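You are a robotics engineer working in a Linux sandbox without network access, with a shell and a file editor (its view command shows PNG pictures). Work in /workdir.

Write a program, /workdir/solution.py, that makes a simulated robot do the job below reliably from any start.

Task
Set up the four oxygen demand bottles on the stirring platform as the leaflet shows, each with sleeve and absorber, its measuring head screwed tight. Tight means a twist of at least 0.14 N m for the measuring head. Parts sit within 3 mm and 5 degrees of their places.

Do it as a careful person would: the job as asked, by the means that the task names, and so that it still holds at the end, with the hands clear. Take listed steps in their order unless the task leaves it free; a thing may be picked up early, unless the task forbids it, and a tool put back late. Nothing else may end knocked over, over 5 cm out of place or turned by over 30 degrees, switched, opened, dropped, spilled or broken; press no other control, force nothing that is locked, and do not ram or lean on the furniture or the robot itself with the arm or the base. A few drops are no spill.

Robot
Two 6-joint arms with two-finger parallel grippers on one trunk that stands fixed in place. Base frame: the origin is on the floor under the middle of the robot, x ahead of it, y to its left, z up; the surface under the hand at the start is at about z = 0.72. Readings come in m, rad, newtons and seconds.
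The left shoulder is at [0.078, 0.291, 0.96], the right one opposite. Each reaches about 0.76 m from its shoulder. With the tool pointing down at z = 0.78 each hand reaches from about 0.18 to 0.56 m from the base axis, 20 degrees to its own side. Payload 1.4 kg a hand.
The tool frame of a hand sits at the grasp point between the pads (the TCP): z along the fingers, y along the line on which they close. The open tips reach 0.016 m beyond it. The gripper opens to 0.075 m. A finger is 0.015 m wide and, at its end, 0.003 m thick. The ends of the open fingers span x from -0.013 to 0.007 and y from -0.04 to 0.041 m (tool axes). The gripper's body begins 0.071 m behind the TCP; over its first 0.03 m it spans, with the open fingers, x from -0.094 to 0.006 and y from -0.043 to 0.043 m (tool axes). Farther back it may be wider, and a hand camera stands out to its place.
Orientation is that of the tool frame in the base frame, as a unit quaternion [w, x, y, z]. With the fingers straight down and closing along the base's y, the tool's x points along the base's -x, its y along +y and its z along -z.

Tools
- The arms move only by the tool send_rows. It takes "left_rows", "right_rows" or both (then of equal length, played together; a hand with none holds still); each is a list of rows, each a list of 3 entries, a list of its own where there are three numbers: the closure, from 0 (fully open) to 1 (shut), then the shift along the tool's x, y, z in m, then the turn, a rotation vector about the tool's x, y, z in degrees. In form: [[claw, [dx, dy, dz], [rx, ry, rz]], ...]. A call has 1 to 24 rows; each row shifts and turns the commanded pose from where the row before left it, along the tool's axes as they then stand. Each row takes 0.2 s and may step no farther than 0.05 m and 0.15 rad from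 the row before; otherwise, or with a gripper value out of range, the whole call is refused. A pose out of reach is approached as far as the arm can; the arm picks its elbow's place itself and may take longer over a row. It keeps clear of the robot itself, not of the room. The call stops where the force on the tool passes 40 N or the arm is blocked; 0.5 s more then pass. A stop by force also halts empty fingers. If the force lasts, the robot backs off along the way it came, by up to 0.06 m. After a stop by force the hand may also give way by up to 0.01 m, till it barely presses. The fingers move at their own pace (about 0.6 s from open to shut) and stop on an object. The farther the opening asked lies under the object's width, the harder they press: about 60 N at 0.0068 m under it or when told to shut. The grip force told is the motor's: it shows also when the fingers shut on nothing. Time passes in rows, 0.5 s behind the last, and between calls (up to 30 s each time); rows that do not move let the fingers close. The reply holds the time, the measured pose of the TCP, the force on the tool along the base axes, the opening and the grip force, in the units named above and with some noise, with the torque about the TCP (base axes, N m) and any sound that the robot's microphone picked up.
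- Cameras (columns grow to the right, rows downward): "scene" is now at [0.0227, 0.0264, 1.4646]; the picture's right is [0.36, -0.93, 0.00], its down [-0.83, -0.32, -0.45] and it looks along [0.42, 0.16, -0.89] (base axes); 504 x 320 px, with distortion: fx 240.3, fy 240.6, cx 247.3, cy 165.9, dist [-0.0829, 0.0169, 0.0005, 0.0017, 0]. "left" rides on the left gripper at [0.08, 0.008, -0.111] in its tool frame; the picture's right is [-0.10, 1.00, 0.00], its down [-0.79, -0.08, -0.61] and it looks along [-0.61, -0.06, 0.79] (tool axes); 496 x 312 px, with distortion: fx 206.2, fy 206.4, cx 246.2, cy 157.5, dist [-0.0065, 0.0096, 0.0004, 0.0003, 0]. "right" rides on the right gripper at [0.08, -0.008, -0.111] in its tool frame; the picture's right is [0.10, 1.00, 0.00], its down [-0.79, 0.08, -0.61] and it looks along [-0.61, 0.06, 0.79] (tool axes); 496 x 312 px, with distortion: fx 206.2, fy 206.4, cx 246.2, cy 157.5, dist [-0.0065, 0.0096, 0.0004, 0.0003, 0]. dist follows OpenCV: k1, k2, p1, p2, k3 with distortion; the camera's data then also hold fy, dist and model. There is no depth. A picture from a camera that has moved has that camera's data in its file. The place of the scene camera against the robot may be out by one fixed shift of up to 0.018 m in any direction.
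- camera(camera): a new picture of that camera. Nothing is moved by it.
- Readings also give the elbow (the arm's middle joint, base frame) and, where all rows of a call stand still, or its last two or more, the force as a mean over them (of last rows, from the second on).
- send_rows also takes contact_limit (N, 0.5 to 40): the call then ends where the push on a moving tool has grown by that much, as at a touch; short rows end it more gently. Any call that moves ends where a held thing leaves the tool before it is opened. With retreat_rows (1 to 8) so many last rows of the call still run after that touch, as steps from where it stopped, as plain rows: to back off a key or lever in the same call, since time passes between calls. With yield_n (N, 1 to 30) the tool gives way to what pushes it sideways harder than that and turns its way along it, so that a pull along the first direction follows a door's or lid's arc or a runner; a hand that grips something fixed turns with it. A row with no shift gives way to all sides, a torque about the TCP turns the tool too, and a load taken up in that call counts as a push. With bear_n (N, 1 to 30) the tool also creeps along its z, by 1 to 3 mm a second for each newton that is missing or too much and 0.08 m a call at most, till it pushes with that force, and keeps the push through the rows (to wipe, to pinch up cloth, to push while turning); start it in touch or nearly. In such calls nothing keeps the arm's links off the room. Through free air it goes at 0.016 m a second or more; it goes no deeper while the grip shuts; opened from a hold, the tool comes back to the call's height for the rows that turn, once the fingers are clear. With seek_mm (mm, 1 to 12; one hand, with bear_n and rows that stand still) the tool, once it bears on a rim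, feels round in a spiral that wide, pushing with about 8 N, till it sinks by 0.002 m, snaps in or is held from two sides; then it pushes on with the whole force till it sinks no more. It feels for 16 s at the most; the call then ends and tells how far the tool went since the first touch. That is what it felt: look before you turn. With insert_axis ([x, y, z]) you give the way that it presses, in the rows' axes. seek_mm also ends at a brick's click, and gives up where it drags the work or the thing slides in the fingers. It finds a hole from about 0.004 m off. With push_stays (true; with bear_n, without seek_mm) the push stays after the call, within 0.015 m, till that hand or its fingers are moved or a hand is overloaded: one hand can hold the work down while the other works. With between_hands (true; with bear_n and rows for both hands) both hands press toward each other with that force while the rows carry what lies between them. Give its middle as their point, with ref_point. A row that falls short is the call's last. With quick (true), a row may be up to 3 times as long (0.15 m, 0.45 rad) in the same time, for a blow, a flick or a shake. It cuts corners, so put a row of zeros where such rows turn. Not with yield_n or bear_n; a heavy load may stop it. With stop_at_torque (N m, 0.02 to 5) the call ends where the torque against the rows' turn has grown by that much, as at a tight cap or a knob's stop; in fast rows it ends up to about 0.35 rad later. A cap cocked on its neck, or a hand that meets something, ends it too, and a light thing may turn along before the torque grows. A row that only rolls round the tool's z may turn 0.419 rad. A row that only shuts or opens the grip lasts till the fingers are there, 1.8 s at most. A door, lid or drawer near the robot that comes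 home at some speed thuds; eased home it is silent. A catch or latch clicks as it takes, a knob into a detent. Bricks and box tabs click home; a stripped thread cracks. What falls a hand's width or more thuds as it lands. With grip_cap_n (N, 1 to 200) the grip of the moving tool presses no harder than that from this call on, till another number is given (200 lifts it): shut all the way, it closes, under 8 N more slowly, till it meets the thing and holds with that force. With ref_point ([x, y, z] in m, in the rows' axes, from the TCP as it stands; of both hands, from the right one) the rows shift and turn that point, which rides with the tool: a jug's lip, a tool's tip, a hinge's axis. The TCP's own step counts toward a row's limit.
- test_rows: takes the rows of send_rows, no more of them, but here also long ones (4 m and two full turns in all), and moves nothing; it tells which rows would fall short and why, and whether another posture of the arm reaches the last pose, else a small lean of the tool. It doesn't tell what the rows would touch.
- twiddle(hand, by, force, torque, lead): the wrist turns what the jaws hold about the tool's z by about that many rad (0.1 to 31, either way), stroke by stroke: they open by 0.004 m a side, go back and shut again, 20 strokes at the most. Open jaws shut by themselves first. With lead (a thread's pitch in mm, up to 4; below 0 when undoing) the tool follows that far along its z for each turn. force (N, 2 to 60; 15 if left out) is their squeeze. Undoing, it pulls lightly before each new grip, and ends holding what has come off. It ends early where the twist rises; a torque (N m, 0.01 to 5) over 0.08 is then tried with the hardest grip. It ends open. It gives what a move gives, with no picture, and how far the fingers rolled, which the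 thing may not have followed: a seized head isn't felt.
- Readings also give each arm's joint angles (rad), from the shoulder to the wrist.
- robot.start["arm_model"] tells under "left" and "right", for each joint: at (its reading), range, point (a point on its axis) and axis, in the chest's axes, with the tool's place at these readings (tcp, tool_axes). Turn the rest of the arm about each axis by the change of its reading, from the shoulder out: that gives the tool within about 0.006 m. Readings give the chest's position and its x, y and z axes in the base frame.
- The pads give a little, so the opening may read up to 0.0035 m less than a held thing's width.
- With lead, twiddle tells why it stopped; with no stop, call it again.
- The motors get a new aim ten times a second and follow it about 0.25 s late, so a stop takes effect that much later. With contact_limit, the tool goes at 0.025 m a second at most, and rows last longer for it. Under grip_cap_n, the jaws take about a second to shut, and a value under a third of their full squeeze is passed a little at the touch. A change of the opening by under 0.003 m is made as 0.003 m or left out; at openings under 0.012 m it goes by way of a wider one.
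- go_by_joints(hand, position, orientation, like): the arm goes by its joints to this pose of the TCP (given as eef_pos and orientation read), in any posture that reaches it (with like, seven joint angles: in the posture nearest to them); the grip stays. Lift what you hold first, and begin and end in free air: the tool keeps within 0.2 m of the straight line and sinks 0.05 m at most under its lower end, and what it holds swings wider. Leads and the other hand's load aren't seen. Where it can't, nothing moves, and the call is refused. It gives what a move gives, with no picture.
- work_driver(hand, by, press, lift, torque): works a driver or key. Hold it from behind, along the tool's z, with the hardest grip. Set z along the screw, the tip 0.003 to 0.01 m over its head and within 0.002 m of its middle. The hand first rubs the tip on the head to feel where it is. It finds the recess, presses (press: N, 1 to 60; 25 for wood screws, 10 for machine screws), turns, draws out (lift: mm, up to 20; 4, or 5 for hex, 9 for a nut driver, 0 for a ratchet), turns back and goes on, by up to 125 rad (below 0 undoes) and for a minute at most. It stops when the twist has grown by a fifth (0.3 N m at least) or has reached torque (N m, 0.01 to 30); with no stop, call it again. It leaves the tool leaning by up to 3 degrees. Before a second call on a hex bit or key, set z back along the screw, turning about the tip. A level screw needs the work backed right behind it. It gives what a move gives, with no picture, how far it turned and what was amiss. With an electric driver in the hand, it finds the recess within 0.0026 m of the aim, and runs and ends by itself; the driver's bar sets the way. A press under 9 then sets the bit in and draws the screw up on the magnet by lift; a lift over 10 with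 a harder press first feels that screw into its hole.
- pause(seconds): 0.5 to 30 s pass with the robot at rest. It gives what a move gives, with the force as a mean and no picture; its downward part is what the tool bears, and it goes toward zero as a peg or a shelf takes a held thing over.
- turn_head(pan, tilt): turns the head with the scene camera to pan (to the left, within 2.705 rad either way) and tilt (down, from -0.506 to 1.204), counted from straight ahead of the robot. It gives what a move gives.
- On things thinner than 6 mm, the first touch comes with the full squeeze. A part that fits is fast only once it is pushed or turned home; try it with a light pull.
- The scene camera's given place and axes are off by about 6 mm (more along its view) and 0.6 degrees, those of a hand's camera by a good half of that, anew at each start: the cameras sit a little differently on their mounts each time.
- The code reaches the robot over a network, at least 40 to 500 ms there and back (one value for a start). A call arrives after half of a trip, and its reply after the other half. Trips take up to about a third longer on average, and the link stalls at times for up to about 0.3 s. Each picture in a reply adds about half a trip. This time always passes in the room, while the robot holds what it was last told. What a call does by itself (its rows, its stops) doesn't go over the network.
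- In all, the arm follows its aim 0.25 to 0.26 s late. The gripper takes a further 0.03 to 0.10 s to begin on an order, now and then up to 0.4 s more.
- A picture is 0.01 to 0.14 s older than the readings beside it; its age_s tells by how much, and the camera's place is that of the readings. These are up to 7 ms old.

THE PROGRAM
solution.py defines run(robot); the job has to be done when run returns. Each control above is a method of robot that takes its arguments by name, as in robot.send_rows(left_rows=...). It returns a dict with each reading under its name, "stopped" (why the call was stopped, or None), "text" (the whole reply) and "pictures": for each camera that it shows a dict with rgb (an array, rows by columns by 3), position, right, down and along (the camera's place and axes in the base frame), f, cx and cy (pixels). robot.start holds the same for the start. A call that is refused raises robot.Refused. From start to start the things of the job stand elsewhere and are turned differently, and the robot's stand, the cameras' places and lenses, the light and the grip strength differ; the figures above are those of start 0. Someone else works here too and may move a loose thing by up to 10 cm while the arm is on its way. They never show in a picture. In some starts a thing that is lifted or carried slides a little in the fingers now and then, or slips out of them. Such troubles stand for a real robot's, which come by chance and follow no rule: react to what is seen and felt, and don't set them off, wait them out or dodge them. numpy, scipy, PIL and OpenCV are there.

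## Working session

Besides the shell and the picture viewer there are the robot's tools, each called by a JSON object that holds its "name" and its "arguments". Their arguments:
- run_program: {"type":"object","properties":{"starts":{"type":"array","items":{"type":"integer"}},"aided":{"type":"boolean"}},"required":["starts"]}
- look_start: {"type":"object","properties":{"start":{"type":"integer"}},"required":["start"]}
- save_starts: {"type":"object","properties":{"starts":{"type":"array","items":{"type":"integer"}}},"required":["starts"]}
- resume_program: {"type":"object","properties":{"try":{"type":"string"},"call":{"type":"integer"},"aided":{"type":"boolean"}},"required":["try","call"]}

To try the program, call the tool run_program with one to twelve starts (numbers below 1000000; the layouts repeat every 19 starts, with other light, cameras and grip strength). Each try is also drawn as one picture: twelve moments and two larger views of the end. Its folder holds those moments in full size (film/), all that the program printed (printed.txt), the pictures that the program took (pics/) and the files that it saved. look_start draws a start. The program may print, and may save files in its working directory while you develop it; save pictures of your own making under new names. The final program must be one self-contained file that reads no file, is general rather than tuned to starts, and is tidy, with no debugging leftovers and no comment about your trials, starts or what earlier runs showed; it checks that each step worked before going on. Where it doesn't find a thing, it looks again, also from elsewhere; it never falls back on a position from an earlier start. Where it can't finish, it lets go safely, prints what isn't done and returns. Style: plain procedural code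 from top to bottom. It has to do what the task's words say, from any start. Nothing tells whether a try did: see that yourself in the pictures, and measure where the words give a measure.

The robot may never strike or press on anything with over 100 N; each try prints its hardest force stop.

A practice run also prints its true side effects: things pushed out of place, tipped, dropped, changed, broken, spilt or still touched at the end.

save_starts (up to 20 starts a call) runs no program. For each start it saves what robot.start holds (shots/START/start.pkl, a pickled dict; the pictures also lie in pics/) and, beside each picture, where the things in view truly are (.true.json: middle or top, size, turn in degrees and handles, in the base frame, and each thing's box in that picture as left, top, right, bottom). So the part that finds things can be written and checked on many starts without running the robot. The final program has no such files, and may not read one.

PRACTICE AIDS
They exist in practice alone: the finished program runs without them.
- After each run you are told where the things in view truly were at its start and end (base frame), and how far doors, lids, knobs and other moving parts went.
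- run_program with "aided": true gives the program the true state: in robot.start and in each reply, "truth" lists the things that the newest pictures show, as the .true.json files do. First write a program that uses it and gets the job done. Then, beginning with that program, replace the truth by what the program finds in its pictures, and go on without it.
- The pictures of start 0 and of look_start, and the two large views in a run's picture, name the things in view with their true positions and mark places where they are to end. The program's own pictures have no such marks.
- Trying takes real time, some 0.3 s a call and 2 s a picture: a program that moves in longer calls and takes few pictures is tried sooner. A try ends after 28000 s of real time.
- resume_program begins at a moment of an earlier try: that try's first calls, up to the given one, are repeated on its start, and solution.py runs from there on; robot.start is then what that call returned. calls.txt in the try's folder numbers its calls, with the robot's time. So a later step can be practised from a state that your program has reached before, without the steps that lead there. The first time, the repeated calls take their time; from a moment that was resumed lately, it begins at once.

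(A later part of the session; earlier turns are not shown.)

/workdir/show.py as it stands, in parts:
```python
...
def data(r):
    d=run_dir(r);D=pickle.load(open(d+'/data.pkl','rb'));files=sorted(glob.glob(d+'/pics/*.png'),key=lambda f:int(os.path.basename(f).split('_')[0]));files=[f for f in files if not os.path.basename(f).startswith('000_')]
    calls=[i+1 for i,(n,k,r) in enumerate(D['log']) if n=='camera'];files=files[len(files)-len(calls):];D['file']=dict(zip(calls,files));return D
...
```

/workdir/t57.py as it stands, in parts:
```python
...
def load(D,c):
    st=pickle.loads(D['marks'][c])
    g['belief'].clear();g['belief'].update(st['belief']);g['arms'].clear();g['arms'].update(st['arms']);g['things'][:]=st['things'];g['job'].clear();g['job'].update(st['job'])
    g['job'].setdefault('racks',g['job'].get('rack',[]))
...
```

{"name": "run_program", "arguments": {"starts": [7600,7601,7602,7603,7604,7605,7606,7607,7608,7609], "aided": false}}

```text
start 7600: the program ran to its end; ended at 2427 s after 1357 calls; force stops 0; side effects: none; picture: runs/048_start7600/film.png
truly, at the start (base frame, m): stirring platform middle [0.564, 0.13, 0.741], turned -86.0 degrees; oxygen demand bottle middle [0.642, 0.442, 0.782], turned 9.0 degrees; rubber sleeve middle [0.463, 0.381, 0.743], turned -30.0 degrees; absorber capsule middle [0.38, 0.062, 0.752], turned -62.0 degrees; oxygen demand bottle middle [0.633, 0.61, 0.782], turned 112.0 degrees; rubber sleeve middle [0.517, 0.396, 0.743], turned -96.0 degrees; absorber capsule middle [0.399, 0.025, 0.752], turned -62.0 degrees; oxygen demand bottle middle [0.502, 0.515, 0.782], turned -10.0 degrees; rubber sleeve middle [0.608, 0.364, 0.743], turned -72.0 degrees; absorber capsule middle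 [0.419, -0.012, 0.752], turned -62.0 degrees; oxygen demand bottle middle [0.364, 0.433, 0.782], turned 98.0 degrees; rubber sleeve middle [0.486, -0.123, 0.743], turned 152.0 degrees; absorber capsule middle [0.438, -0.049, 0.752], turned -62.0 degrees; measuring head middle [0.31, -0.121, 0.747], turned 170.0 degrees; measuring head middle [0.362, -0.212, 0.747], turned -86.0 degrees; measuring head middle [0.757, -0.218, 0.747], turned 129.0 degrees
truly, at the end (base frame, m): stirring platform middle [0.564, 0.13, 0.741], turned -86.0 degrees; oxygen demand bottle middle [0.574, -0.002, 0.81], turned -126.0 degrees; oxygen demand bottle middle [0.555, 0.262, 0.81], turned -36.0 degrees; oxygen demand bottle middle [0.561, 0.173, 0.81], turned -161.0 degrees; oxygen demand bottle middle [0.568, 0.085, 0.81], turned -34.0 degrees; measuring head middle [0.555, 0.262, 0.886], turned 150.0 degrees; measuring head middle [0.561, 0.173, 0.886], turned -155.0 degrees; measuring head middle [0.568, 0.085, 0.886], turned 122.0 degrees; measuring head middle [0.574, -0.002, 0.886], turned 155.0 degrees
Done: four bottles set up, with their heads tight.

start 7601: the program ran to its end; ended at 2147 s after 1258 calls; force stops 0; side effects: none; picture: runs/048_start7601/film.png
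truly, at the start (base frame, m): stirring platform middle [0.452, 0.236, 0.741], turned -96.0 degrees; oxygen demand bottle middle [0.588, 0.207, 0.782], turned 88.0 degrees; rubber sleeve middle [0.247, 0.451, 0.743], turned 159.0 degrees; absorber capsule middle [0.324, 0.146, 0.752], turned -90.0 degrees; oxygen demand bottle middle [0.507, 0.679, 0.782], turned 178.0 degrees; rubber sleeve middle [0.332, 0.608, 0.743], turned -163.0 degrees; absorber capsule middle [0.324, 0.104, 0.752], turned -90.0 degrees; oxygen demand bottle middle [0.435, 0.584, 0.782], turned 16.0 degrees; rubber sleeve middle [0.486, 0.512, 0.743], turned 64.0 degrees; absorber capsule middle [0.323, 0.062, 0.752], turned -90.0 degrees; oxygen demand bottle middle [0.577, 0.543, 0.782], turned -159.0 degrees; rubber sleeve middle [0.323, 0.547, 0.743], turned -12.0 degrees; absorber capsule middle [0.323, 0.02, 0.752], turned -90.0 degrees; measuring head middle [0.597, -0.028, 0.747], turned 31.0 degrees; measuring head middle [0.468, -0.037, 0.747], turned -41.0 degrees; measuring head middle [0.489, -0.197, 0.747], turned -15.0 degrees
truly, at the end (base frame, m): stirring platform middle [0.452, 0.236, 0.741], turned -96.0 degrees; oxygen demand bottle middle [0.448, 0.191, 0.81], turned -50.0 degrees; oxygen demand bottle middle [0.456, 0.281, 0.81], turned 115.0 degrees; oxygen demand bottle middle [0.465, 0.367, 0.81], turned 26.0 degrees; oxygen demand bottle middle [0.44, 0.105, 0.81], turned 17.0 degrees; measuring head middle [0.448, 0.191, 0.886], turned -71.0 degrees; measuring head middle [0.456, 0.281, 0.886], turned 39.0 degrees; measuring head middle [0.44, 0.105, 0.886], turned -115.0 degrees; measuring head middle [0.465, 0.367, 0.886], turned -89.0 degrees; sleeve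 holder middle [0.318, 0.35, 0.731], turned -90.0 degrees
Done: four bottles set up, with their heads tight.

start 7602: the program ran to its end; ended at 3043 s after 1590 calls; force stops 0; side effects: none; picture: runs/048_start7602/film.png
truly, at the start (base frame, m): stirring platform middle [0.613, 0.06, 0.741], turned -105.0 degrees; oxygen demand bottle middle [0.356, 0.366, 0.782], turned -92.0 degrees; rubber sleeve middle [0.699, 0.316, 0.743], turned -42.0 degrees; absorber capsule middle [0.459, 0.005, 0.752], turned -120.0 degrees; oxygen demand bottle middle [0.742, 0.401, 0.782], turned 26.0 degrees; rubber sleeve middle [0.567, 0.334, 0.743], turned 141.0 degrees; absorber capsule middle [0.438, -0.031, 0.752], turned -120.0 degrees; oxygen demand bottle middle [0.443, 0.517, 0.782], turned 34.0 degrees; rubber sleeve middle [0.444, 0.403, 0.743], turned 122.0 degrees; absorber capsule middle [0.416, -0.067, 0.752], turned -120.0 degrees; oxygen demand bottle middle [0.779, 0.504, 0.782], turned -79.0 degrees; rubber sleeve middle [0.477, 0.071, 0.743], turned -2.0 degrees; absorber capsule middle [0.395, -0.104, 0.752], turned -120.0 degrees; measuring head middle [0.54, -0.211, 0.747], turned 61.0 degrees; measuring head middle [0.719, -0.226, 0.747], turned -2.0 degrees; measuring head middle [0.418, -0.24, 0.747], turned 163.0 degrees
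truly, at the end (base frame, m): stirring platform middle [0.613, 0.06, 0.741], turned -105.0 degrees; oxygen demand bottle middle [0.602, 0.017, 0.81], turned 58.0 degrees; oxygen demand bottle middle [0.624, 0.102, 0.81], turned -124.0 degrees; oxygen demand bottle middle [0.58, -0.069, 0.81], turned -83.0 degrees; oxygen demand bottle middle [0.647, 0.188, 0.81], turned 155.0 degrees; measuring head middle [0.624, 0.102, 0.886], turned 55.0 degrees; measuring head middle [0.602, 0.017, 0.886], turned -61.0 degrees; measuring head middle [0.647, 0.188, 0.886], turned 126.0 degrees; measuring head middle [0.58, -0.069, 0.886], turned -38.0 degrees
Done: four bottles set up, with their heads tight.

start 7603: the program ran to its end; ended at 2374 s after 1425 calls; force stops 0; side effects: none; picture: runs/048_start7603/film.png
truly, at the start (base frame, m): stirring platform middle [0.521, 0.054, 0.741], turned -91.0 degrees; oxygen demand bottle middle [0.694, 0.385, 0.782], turned -129.0 degrees; rubber sleeve middle [0.363, 0.016, 0.743], turned -117.0 degrees; absorber capsule middle [0.4, -0.059, 0.752], turned -109.0 degrees; oxygen demand bottle middle [0.476, 0.333, 0.782], turned 84.0 degrees; rubber sleeve middle [0.545, 0.458, 0.743], turned -144.0 degrees; absorber capsule middle [0.386, -0.099, 0.752], turned -109.0 degrees; oxygen demand bottle middle [0.46, 0.432, 0.782], turned 119.0 degrees; rubber sleeve middle [0.422, 0.01, 0.743], turned 90.0 degrees; absorber capsule middle [0.372, -0.138, 0.752], turned -109.0 degrees; oxygen demand bottle middle [0.66, 0.127, 0.782], turned 75.0 degrees; rubber sleeve middle [0.298, -0.102, 0.743], turned 77.0 degrees; absorber capsule middle [0.359, -0.178, 0.752], turned -109.0 degrees; measuring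 head middle [0.396, -0.297, 0.747], turned 153.0 degrees; measuring head middle [0.542, -0.209, 0.747], turned 75.0 degrees; measuring head middle [0.716, -0.278, 0.747], turned 68.0 degrees
truly, at the end (base frame, m): stirring platform middle [0.521, 0.054, 0.741], turned -91.0 degrees; oxygen demand bottle middle [0.519, 0.009, 0.81], turned 115.0 degrees; oxygen demand bottle middle [0.523, 0.185, 0.81], turned -48.0 degrees; oxygen demand bottle middle [0.522, 0.097, 0.81], turned -67.0 degrees; oxygen demand bottle middle [0.519, -0.077, 0.81], turned 6.0 degrees; measuring head middle [0.523, 0.185, 0.886], turned 112.0 degrees; measuring head middle [0.519, -0.077, 0.886], turned 21.0 degrees; measuring head middle [0.519, 0.009, 0.886], turned 47.0 degrees; measuring head middle [0.522, 0.097, 0.886], turned -8.0 degrees; yellow stopcock middle [0.365, 0.775, 0.749], turned -90.0 degrees
Done: four bottles set up, with their heads tight.

start 7604: the program ran to its end; ended at 1985 s after 1211 calls; force stops 0; side effects: none; picture: runs/048_start7604/film.png
truly, at the start (base frame, m): stirring platform middle [0.402, 0.016, 0.741], turned -93.0 degrees; oxygen demand bottle middle [0.498, 0.282, 0.782], turned 104.0 degrees; rubber sleeve middle [0.36, 0.258, 0.743], turned 88.0 degrees; absorber capsule middle [0.299, -0.019, 0.752], turned -94.0 degrees; oxygen demand bottle middle [0.579, 0.451, 0.782], turned 118.0 degrees; rubber sleeve middle [0.275, 0.105, 0.743], turned 81.0 degrees; absorber capsule middle [0.296, -0.061, 0.752], turned -94.0 degrees; oxygen demand bottle middle [0.247, 0.349, 0.782], turned -10.0 degrees; rubber sleeve middle [0.315, 0.311, 0.743], turned 94.0 degrees; absorber capsule middle [0.293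, -0.103, 0.752], turned -94.0 degrees; oxygen demand bottle middle [0.428, 0.463, 0.782], turned -169.0 degrees; rubber sleeve middle [0.206, -0.138, 0.743], turned 103.0 degrees; absorber capsule middle [0.29, -0.145, 0.752], turned -94.0 degrees; measuring head middle [0.472, -0.32, 0.747], turned 107.0 degrees; measuring head middle [0.349, -0.381, 0.747], turned 80.0 degrees; measuring head middle [0.541, -0.217, 0.747], turned 146.0 degrees
truly, at the end (base frame, m): stirring platform middle [0.402, 0.016, 0.741], turned -93.0 degrees; oxygen demand bottle middle [0.397, -0.116, 0.81], turned -76.0 degrees; oxygen demand bottle middle [0.404, 0.059, 0.81], turned -88.0 degrees; oxygen demand bottle middle [0.408, 0.147, 0.81], turned -138.0 degrees; oxygen demand bottle middle [0.401, -0.028, 0.81], turned 27.0 degrees; measuring head middle [0.408, 0.147, 0.886], turned 25.0 degrees; measuring head middle [0.404, 0.059, 0.886], turned 27.0 degrees; measuring head middle [0.397, -0.116, 0.886], turned 53.0 degrees; measuring head middle [0.401, -0.028, 0.886], turned 165.0 degrees; yellow stopcock middle [0.265, 0.725, 0.749], turned -90.0 degrees; purple stopcock middle [0.265, 0.765, 0.749], turned -90.0 degrees; green cartridge middle [0.363, 0.705, 0.763], turned -90.0 degrees; orange cartridge middle [0.363, 0.745, 0.763], turned -90.0 degrees; blue cartridge middle [0.363, 0.785, 0.763], turned -90.0 degrees; tap holder middle [0.268, 0.825, 0.729], turned -90.0 degrees
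Done: four bottles set up, with their heads tight.

start 7605: the program ran to its end; ended at 2448 s after 1234 calls; force stops 0; side effects: none; picture: runs/048_start7605/film.png
truly, at the start (base frame, m): stirring platform middle [0.479, 0.19, 0.741], turned -87.0 degrees; oxygen demand bottle middle [0.487, 0.58, 0.782], turned 144.0 degrees; rubber sleeve middle [0.651, 0.465, 0.743], turned 38.0 degrees; absorber capsule middle [0.349, 0.148, 0.752], turned -93.0 degrees; oxygen demand bottle middle [0.676, 0.536, 0.782], turned 180.0 degrees; rubber sleeve middle [0.423, 0.417, 0.743], turned -146.0 degrees; absorber capsule middle [0.347, 0.106, 0.752], turned -93.0 degrees; oxygen demand bottle middle [0.286, 0.634, 0.782], turned 74.0 degrees; rubber sleeve middle [0.295, 0.201, 0.743], turned 4.0 degrees; absorber capsule middle [0.345, 0.064, 0.752], turned -93.0 degrees; oxygen demand bottle middle [0.489, 0.474, 0.782], turned -177.0 degrees; rubber sleeve middle [0.586, 0.33, 0.743], turned -26.0 degrees; absorber capsule middle [0.343, 0.022, 0.752], turned -93.0 degrees; measuring head middle [0.316, -0.093, 0.747], turned 95.0 degrees; measuring head middle [0.559, -0.067, 0.747], turned -125.0 degrees; measuring head middle [0.46, -0.109, 0.747], turned -142.0 degrees
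truly, at the end (base frame, m): stirring platform middle [0.479, 0.19, 0.741], turned -87.0 degrees; oxygen demand bottle middle [0.478, 0.234, 0.81], turned -65.0 degrees; oxygen demand bottle middle [0.473, 0.323, 0.81], turned 0.0 degrees; oxygen demand bottle middle [0.487, 0.059, 0.81], turned -138.0 degrees; oxygen demand bottle middle [0.482, 0.145, 0.81], turned -17.0 degrees; measuring head middle [0.478, 0.234, 0.886], turned -30.0 degrees; measuring head middle [0.482, 0.145, 0.886], turned 141.0 degrees; measuring head middle [0.473, 0.323, 0.886], turned 138.0 degrees; measuring head middle [0.487, 0.059, 0.886], turned -129.0 degrees; sleeve holder middle [0.318, 0.35, 0.731], turned -90.0 degrees
Done: four bottles set up, with their heads tight.

start 7606: the program ran to its end; ended at 2255 s after 1374 calls; force stops 0; side effects: none; picture: runs/048_start7606/film.png
truly, at the start (base frame, m): stirring platform middle [0.521, 0.107, 0.741], turned -88.0 degrees; oxygen demand bottle middle [0.726, 0.361, 0.782], turned -145.0 degrees; rubber sleeve middle [0.426, 0.222, 0.743], turned -97.0 degrees; absorber capsule middle [0.389, 0.054, 0.752], turned -90.0 degrees; oxygen demand bottle middle [0.59, 0.388, 0.782], turned -170.0 degrees; rubber sleeve middle [0.421, 0.164, 0.743], turned -2.0 degrees; absorber capsule middle [0.389, 0.012, 0.752], turned -90.0 degrees; oxygen demand bottle middle [0.689, 0.459, 0.782], turned 6.0 degrees; rubber sleeve middle [0.321, 0.025, 0.743], turned 52.0 degrees; absorber capsule middle [0.389, -0.03, 0.752], turned -90.0 degrees; oxygen demand bottle middle [0.345, 0.402, 0.782], turned 75.0 degrees; rubber sleeve middle [0.483, 0.448, 0.743], turned 57.0 degrees; absorber capsule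 middle [0.389, -0.072, 0.752], turned -90.0 degrees; measuring head middle [0.505, -0.152, 0.747], turned 78.0 degrees; measuring head middle [0.667, -0.196, 0.747], turned -52.0 degrees; measuring head middle [0.423, -0.244, 0.747], turned -133.0 degrees
truly, at the end (base frame, m): stirring platform middle [0.521, 0.107, 0.741], turned -88.0 degrees; oxygen demand bottle middle [0.517, 0.238, 0.81], turned 105.0 degrees; oxygen demand bottle middle [0.527, -0.025, 0.81], turned 63.0 degrees; oxygen demand bottle middle [0.52, 0.15, 0.81], turned 178.0 degrees; oxygen demand bottle middle [0.523, 0.062, 0.81], turned -79.0 degrees; measuring head middle [0.52, 0.15, 0.886], turned -60.0 degrees; measuring head middle [0.527, -0.025, 0.886], turned -117.0 degrees; measuring head middle [0.517, 0.238, 0.886], turned -158.0 degrees; measuring head middle [0.523, 0.062, 0.886], turned -108.0 degrees
Done: four bottles set up, with their heads tight.

start 7607: the program ran to its end; ended at 2800 s after 1357 calls; force stops 0; side effects: none; picture: runs/048_start7607/film.png
truly, at the start (base frame, m): stirring platform middle [0.478, 0.165, 0.741], turned -90.0 degrees; oxygen demand bottle middle [0.517, 0.52, 0.782], turned 162.0 degrees; rubber sleeve middle [0.389, 0.467, 0.743], turned 131.0 degrees; absorber capsule middle [0.257, 0.129, 0.752], turned -83.0 degrees; oxygen demand bottle middle [0.524, 0.692, 0.782], turned -132.0 degrees; rubber sleeve middle [0.58, 0.196, 0.743], turned -173.0 degrees; absorber capsule middle [0.262, 0.087, 0.752], turned -83.0 degrees; oxygen demand bottle middle [0.269, 0.493, 0.782], turned 21.0 degrees; rubber sleeve middle [0.378, 0.079, 0.743], turned 120.0 degrees; absorber capsule middle [0.267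, 0.045, 0.752], turned -83.0 degrees; oxygen demand bottle middle [0.641, 0.457, 0.782], turned -34.0 degrees; rubber sleeve middle [0.366, -0.087, 0.743], turned 109.0 degrees; absorber capsule middle [0.272, 0.003, 0.752], turned -83.0 degrees; measuring head middle [0.577, -0.148, 0.747], turned 73.0 degrees; measuring head middle [0.481, -0.104, 0.747], turned 151.0 degrees; measuring head middle [0.46, -0.205, 0.747], turned 46.0 degrees
truly, at the end (base frame, m): stirring platform middle [0.478, 0.165, 0.741], turned -90.0 degrees; oxygen demand bottle middle [0.478, 0.208, 0.81], turned -58.0 degrees; oxygen demand bottle middle [0.477, 0.12, 0.81], turned 31.0 degrees; oxygen demand bottle middle [0.479, 0.033, 0.81], turned 154.0 degrees; oxygen demand bottle middle [0.478, 0.297, 0.81], turned 146.0 degrees; measuring head middle [0.479, 0.033, 0.886], turned -18.0 degrees; measuring head middle [0.478, 0.297, 0.886], turned 63.0 degrees; measuring head middle [0.477, 0.12, 0.886], turned -19.0 degrees; measuring head middle [0.478, 0.208, 0.886], turned -147.0 degrees; sleeve holder middle [0.318, 0.3, 0.731], turned -90.0 degrees
Done: four bottles set up, with their heads tight.

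start 7608: the program ran to its end; ended at 2339 s after 1287 calls; force stops 0; side effects: none; picture: runs/048_start7608/film.png
truly, at the start (base frame, m): stirring platform middle [0.468, 0.123, 0.741], turned -96.0 degrees; oxygen demand bottle middle [0.619, 0.537, 0.782], turned 85.0 degrees; rubber sleeve middle [0.186, 0.319, 0.743], turned -147.0 degrees; absorber capsule middle [0.267, 0.006, 0.752], turned -99.0 degrees; oxygen demand bottle middle [0.278, 0.601, 0.782], turned -4.0 degrees; rubber sleeve middle [0.353, 0.284, 0.743], turned 146.0 degrees; absorber capsule middle [0.261, -0.036, 0.752], turned -99.0 degrees; oxygen demand bottle middle [0.462, 0.464, 0.782], turned 50.0 degrees; rubber sleeve middle [0.359, 0.225, 0.743], turned 106.0 degrees; absorber capsule middle [0.254, -0.077, 0.752], turned -99.0 degrees; oxygen demand bottle middle [0.343, 0.387, 0.782], turned -179.0 degrees; rubber sleeve middle [0.276, 0.44, 0.743], turned -100.0 degrees; absorber capsule middle [0.248, -0.119, 0.752], turned -99.0 degrees; measuring head middle [0.449, -0.215, 0.747], turned 176.0 degrees; measuring head middle [0.27, -0.238, 0.747], turned -94.0 degrees; measuring head middle [0.424, -0.321, 0.747], turned -46.0 degrees
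truly, at the end (base frame, m): stirring platform middle [0.468, 0.123, 0.741], turned -96.0 degrees; oxygen demand bottle middle [0.483, 0.254, 0.81], turned -109.0 degrees; oxygen demand bottle middle [0.455, -0.007, 0.81], turned 130.0 degrees; oxygen demand bottle middle [0.472, 0.166, 0.81], turned -164.0 degrees; oxygen demand bottle middle [0.463, 0.078, 0.81], turned -29.0 degrees; measuring head middle [0.463, 0.078, 0.886], turned 82.0 degrees; measuring head middle [0.483, 0.254, 0.886], turned -150.0 degrees; measuring head middle [0.472, 0.166, 0.886], turned -131.0 degrees; measuring head middle [0.455, -0.007, 0.886], turned 153.0 degrees; sleeve holder middle [0.268, 0.25, 0.731], turned -90.0 degrees; yellow stopcock middle [0.265, 0.825, 0.749], turned -90.0 degrees
Done: four bottles set up, with their heads tight.

start 7609: the program ran to its end; ended at 2656 s after 1594 calls; force stops 0; side effects: none; picture: runs/048_start7609/film.png
truly, at the start (base frame, m): stirring platform middle [0.62, 0.016, 0.741], turned -90.0 degrees; oxygen demand bottle middle [0.598, 0.288, 0.782], turned 90.0 degrees; rubber sleeve middle [0.612, 0.511, 0.743], turned 19.0 degrees; absorber capsule middle [0.468, 0.015, 0.752], turned -122.0 degrees; oxygen demand bottle middle [0.739, 0.485, 0.782], turned 141.0 degrees; rubber sleeve middle [0.36, 0.322, 0.743], turned -94.0 degrees; absorber capsule middle [0.446, -0.021, 0.752], turned -122.0 degrees; oxygen demand bottle middle [0.535, 0.438, 0.782], turned 57.0 degrees; rubber sleeve middle [0.491, 0.198, 0.743], turned -114.0 degrees; absorber capsule middle [0.424, -0.056, 0.752], turned -122.0 degrees; oxygen demand bottle middle [0.403, 0.455, 0.782], turned -128.0 degrees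; rubber sleeve middle [0.347, 0.105, 0.743], turned -17.0 degrees; absorber capsule middle [0.401, -0.092, 0.752], turned -122.0 degrees; measuring head middle [0.396, -0.164, 0.747], turned 170.0 degrees; measuring head middle [0.561, -0.226, 0.747], turned 68.0 degrees; absorber holder middle [0.435, -0.039, 0.731], turned -122.0 degrees
truly, at the end (base frame, m): stirring platform middle [0.62, 0.016, 0.741], turned -90.0 degrees; oxygen demand bottle middle [0.62, -0.028, 0.81], turned -9.0 degrees; oxygen demand bottle middle [0.621, -0.116, 0.81], turned 10.0 degrees; oxygen demand bottle middle [0.618, 0.148, 0.81], turned -71.0 degrees; oxygen demand bottle middle [0.619, 0.059, 0.81], turned 60.0 degrees; measuring head middle [0.619, 0.059, 0.886], turned -65.0 degrees; measuring head middle [0.618, 0.148, 0.886], turned 151.0 degrees; measuring head middle [0.621, -0.116, 0.886], turned 158.0 degrees; measuring head middle [0.62, -0.028, 0.886], turned 15.0 degrees
Done: four bottles set up, with their heads tight.
```

```bash
cd /workdir && cp solution.py solution_048.py && ls runs/048_start7601 runs/048_start7601/film && ls runs/048_start7601/pics | wc -l && tail -5 runs/048_start7601/calls.txt | cut -c1-400 && cat runs/048_start7601/printed.txt; ls runs/048_start7601/pics | tail -4
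```

```text
runs/048_start7601:
calls.txt
film
film.png
pics
printed.txt
solution.py

runs/048_start7601/film:
00_0s.png
01_44s.png
02_114s.png
03_194s.png
04_307s.png
05_596s.png
06_741s.png
07_1025s.png
08_1264s.png
09_1556s.png
10_2127s.png
11_2147s.png
492
1254 2137.6 s camera
1255 2143.2 s send_rows
1256 2146.1 s send_rows
1257 2147.0 s go_by_joints
1258 2147.1 s camera
Done: four bottles set up, with their heads tight.
993_left.json
993_left.png
999_left.json
999_left.png
```

View /workdir/runs/048_start7601/film.png

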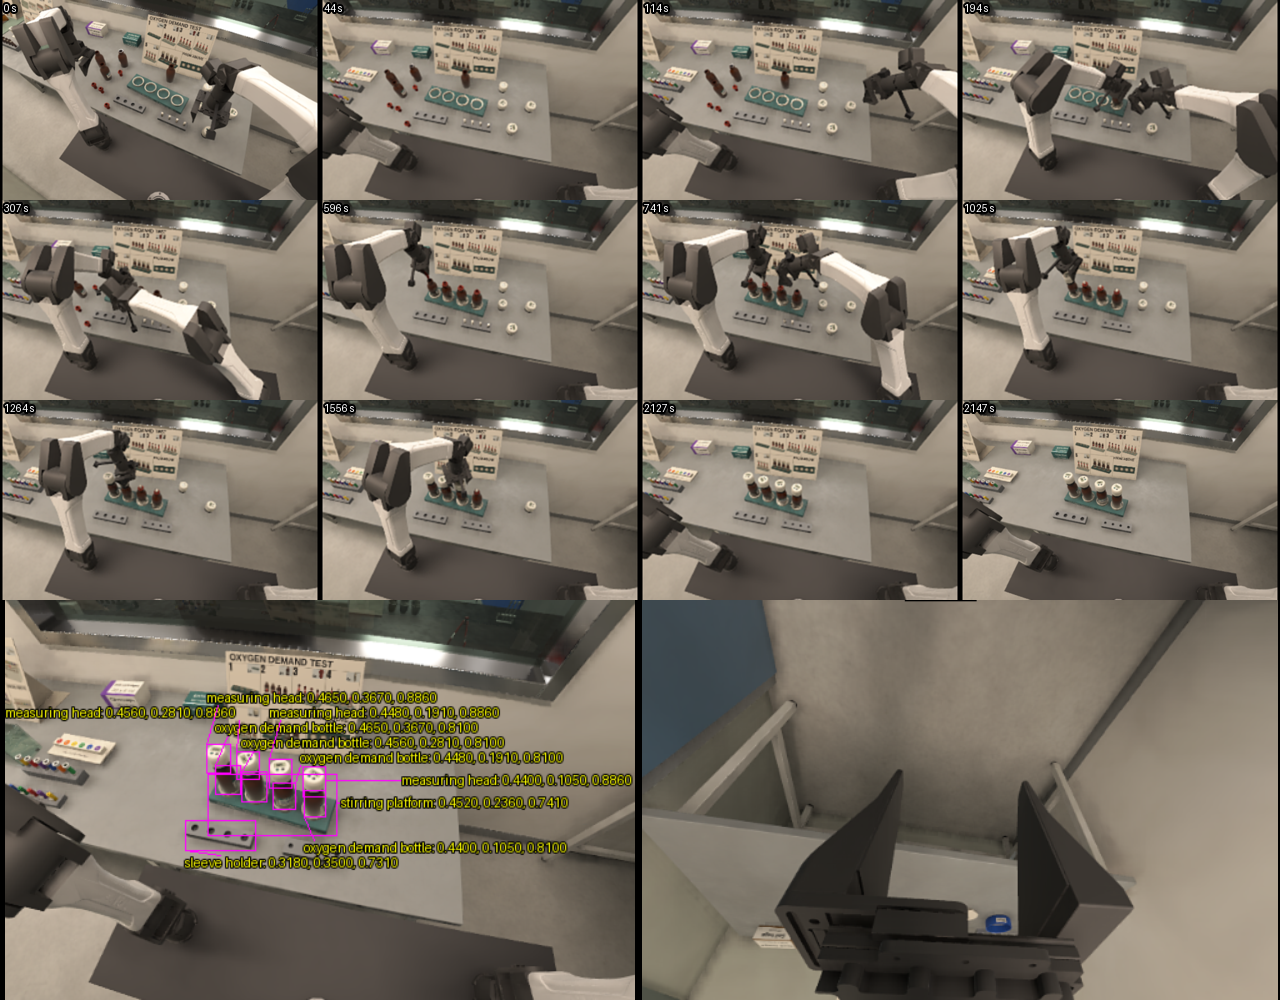

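```bash
cd /workdir && cat > t70.py <<'EOF'
import pickle,sys,glob,re,numpy as np
for D in sorted(glob.glob(f'runs/{sys.argv[1]}_start*')):
    d=pickle.load(open(D+'/data.pkl','rb'));log=d['log']
    txt=open(D+'/dev.txt').read().splitlines()
    seats=[int(l.split()[0][1:]) for l in txt if ' seated True h' in l]
    ends=[int(l.split()[0][1:]) for l in txt if 'SCREWED' in l]
    out=[]
    def pairs(i):
        T=log[i][2].get('truth') or []
        H=[x for x in T if 'head' in x['name'] and x['centre'][2]>.87];B=[x for x in T if 'bottle' in x['name']]
        return [(h,b) for h in H for b in B if np.hypot(*(np.array(h['centre'])-b['centre'])[:2])<.01]
    for s,e in zip(seats,ends):
        first=next(((h,b) for i in range(s-1,s+8) for h,b in pairs(i) if h['centre'][2]>.89),None)
        if not first: out.append('?');continue
        last=None
        for i in range(s,len(log)):
            for h,b in pairs(i):
                if np.hypot(*(np.array(b['centre'])-first[1]['centre'])[:2])<.02: last=(h,b)
        r=lambda p:p[0]['yaw']-p[1]['yaw']
        two=any(l for l in txt if s<int(l.split()[0][1:])<=e and 'tightening (' in l)
        out.append(f"{'two' if two else 'ONE'} {720-((r(last)-r(first)+180)%360-180):.0f} z{last[0]['foot_top_z'][0]:.4f} t{last[1]['tilt']}")
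    lean=sum('leant' in x[2]['text'] for x in log)
    print(D[-4:],' | '.join(out),'leant',lean)
EOF
python3 t70.py 047; python3 t70.py 046
```

```text
5720 ? | ONE 722 z0.8590 t0 | two 720 z0.8590 t0 | two 721 z0.8590 t0 leant 0
5721 two 734 z0.8590 t0 | two 720 z0.8590 t0 | two 731 z0.8590 t0 | two 726 z0.8590 t0 leant 0
5728 two 720 z0.8590 t0 | two 720 z0.8590 t0 | ? | two 722 z0.8590 t0 leant 0
5739 ? | ONE 720 z0.8590 t0 | two 719 z0.8590 t0 | two 720 z0.8590 t0 leant 0
5740 two 720 z0.8590 t0 | two 729 z0.8590 t0 | two 721 z0.8590 t0 | two 720 z0.8590 t0 leant 0
5747 two 719 z0.8590 t0 | two 720 z0.8590 t0 | ? | two 720 z0.8590 t0 leant 0
5750 ? | two 721 z0.8590 t0 | two 721 z0.8590 t0 | two 720 z0.8590 t0 leant 0
5758 ONE 721 z0.8590 t0 | ONE 721 z0.8590 t0 | two 720 z0.8590 t0 | two 726 z0.8590 t0 leant 0
5759 two 720 z0.8590 t0 | two 729 z0.8590 t0 | two 720 z0.8590 t0 | ? leant 0
5766 two 721 z0.8590 t0 | two 720 z0.8590 t0 | two 720 z0.8590 t0 | two 723 z0.8590 t0 leant 0
5719 two 720 z0.8590 t0 | two 727 z0.8590 t0 | two 720 z0.8590 t0 | ? leant 0
5720 ? | ONE 720 z0.8590 t0 | two 720 z0.8590 t0 | two 721 z0.8590 t0 leant 0
5721  leant 0
5722 two 720 z0.8590 t0 | two 719 z0.8590 t0 | two 720 z0.8590 t0 | two 719 z0.8590 t0 leant 0
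5723 two 720 z0.8590 t0 | two 720 z0.8590 t0 | ? | two 720 z0.8590 t0 leant 0
5725 two 719 z0.8590 t0 | two 720 z0.8590 t0 | two 720 z0.8590 t0 | ? leant 0
5727 two 721 z0.8590 t0 | two 720 z0.8590 t0 | two 720 z0.8590 t0 | ? leant 0
5728  leant 25
5729 two 723 z0.8590 t0 | two 721 z0.8590 t0 | two 727 z0.8590 t0 | ? leant 0
5735 two 719 z0.8590 t0 | two 720 z0.8590 t0 | two 720 z0.8590 t0 | ? leant 2
5736 ? | two 719 z0.8590 t0 | two 720 z0.8590 t0 | two 720 z0.8590 t0 leant 0
5737 two 721 z0.8590 t0 | two 721 z0.8590 t0 | two 723 z0.8590 t0 | ? leant 0
```

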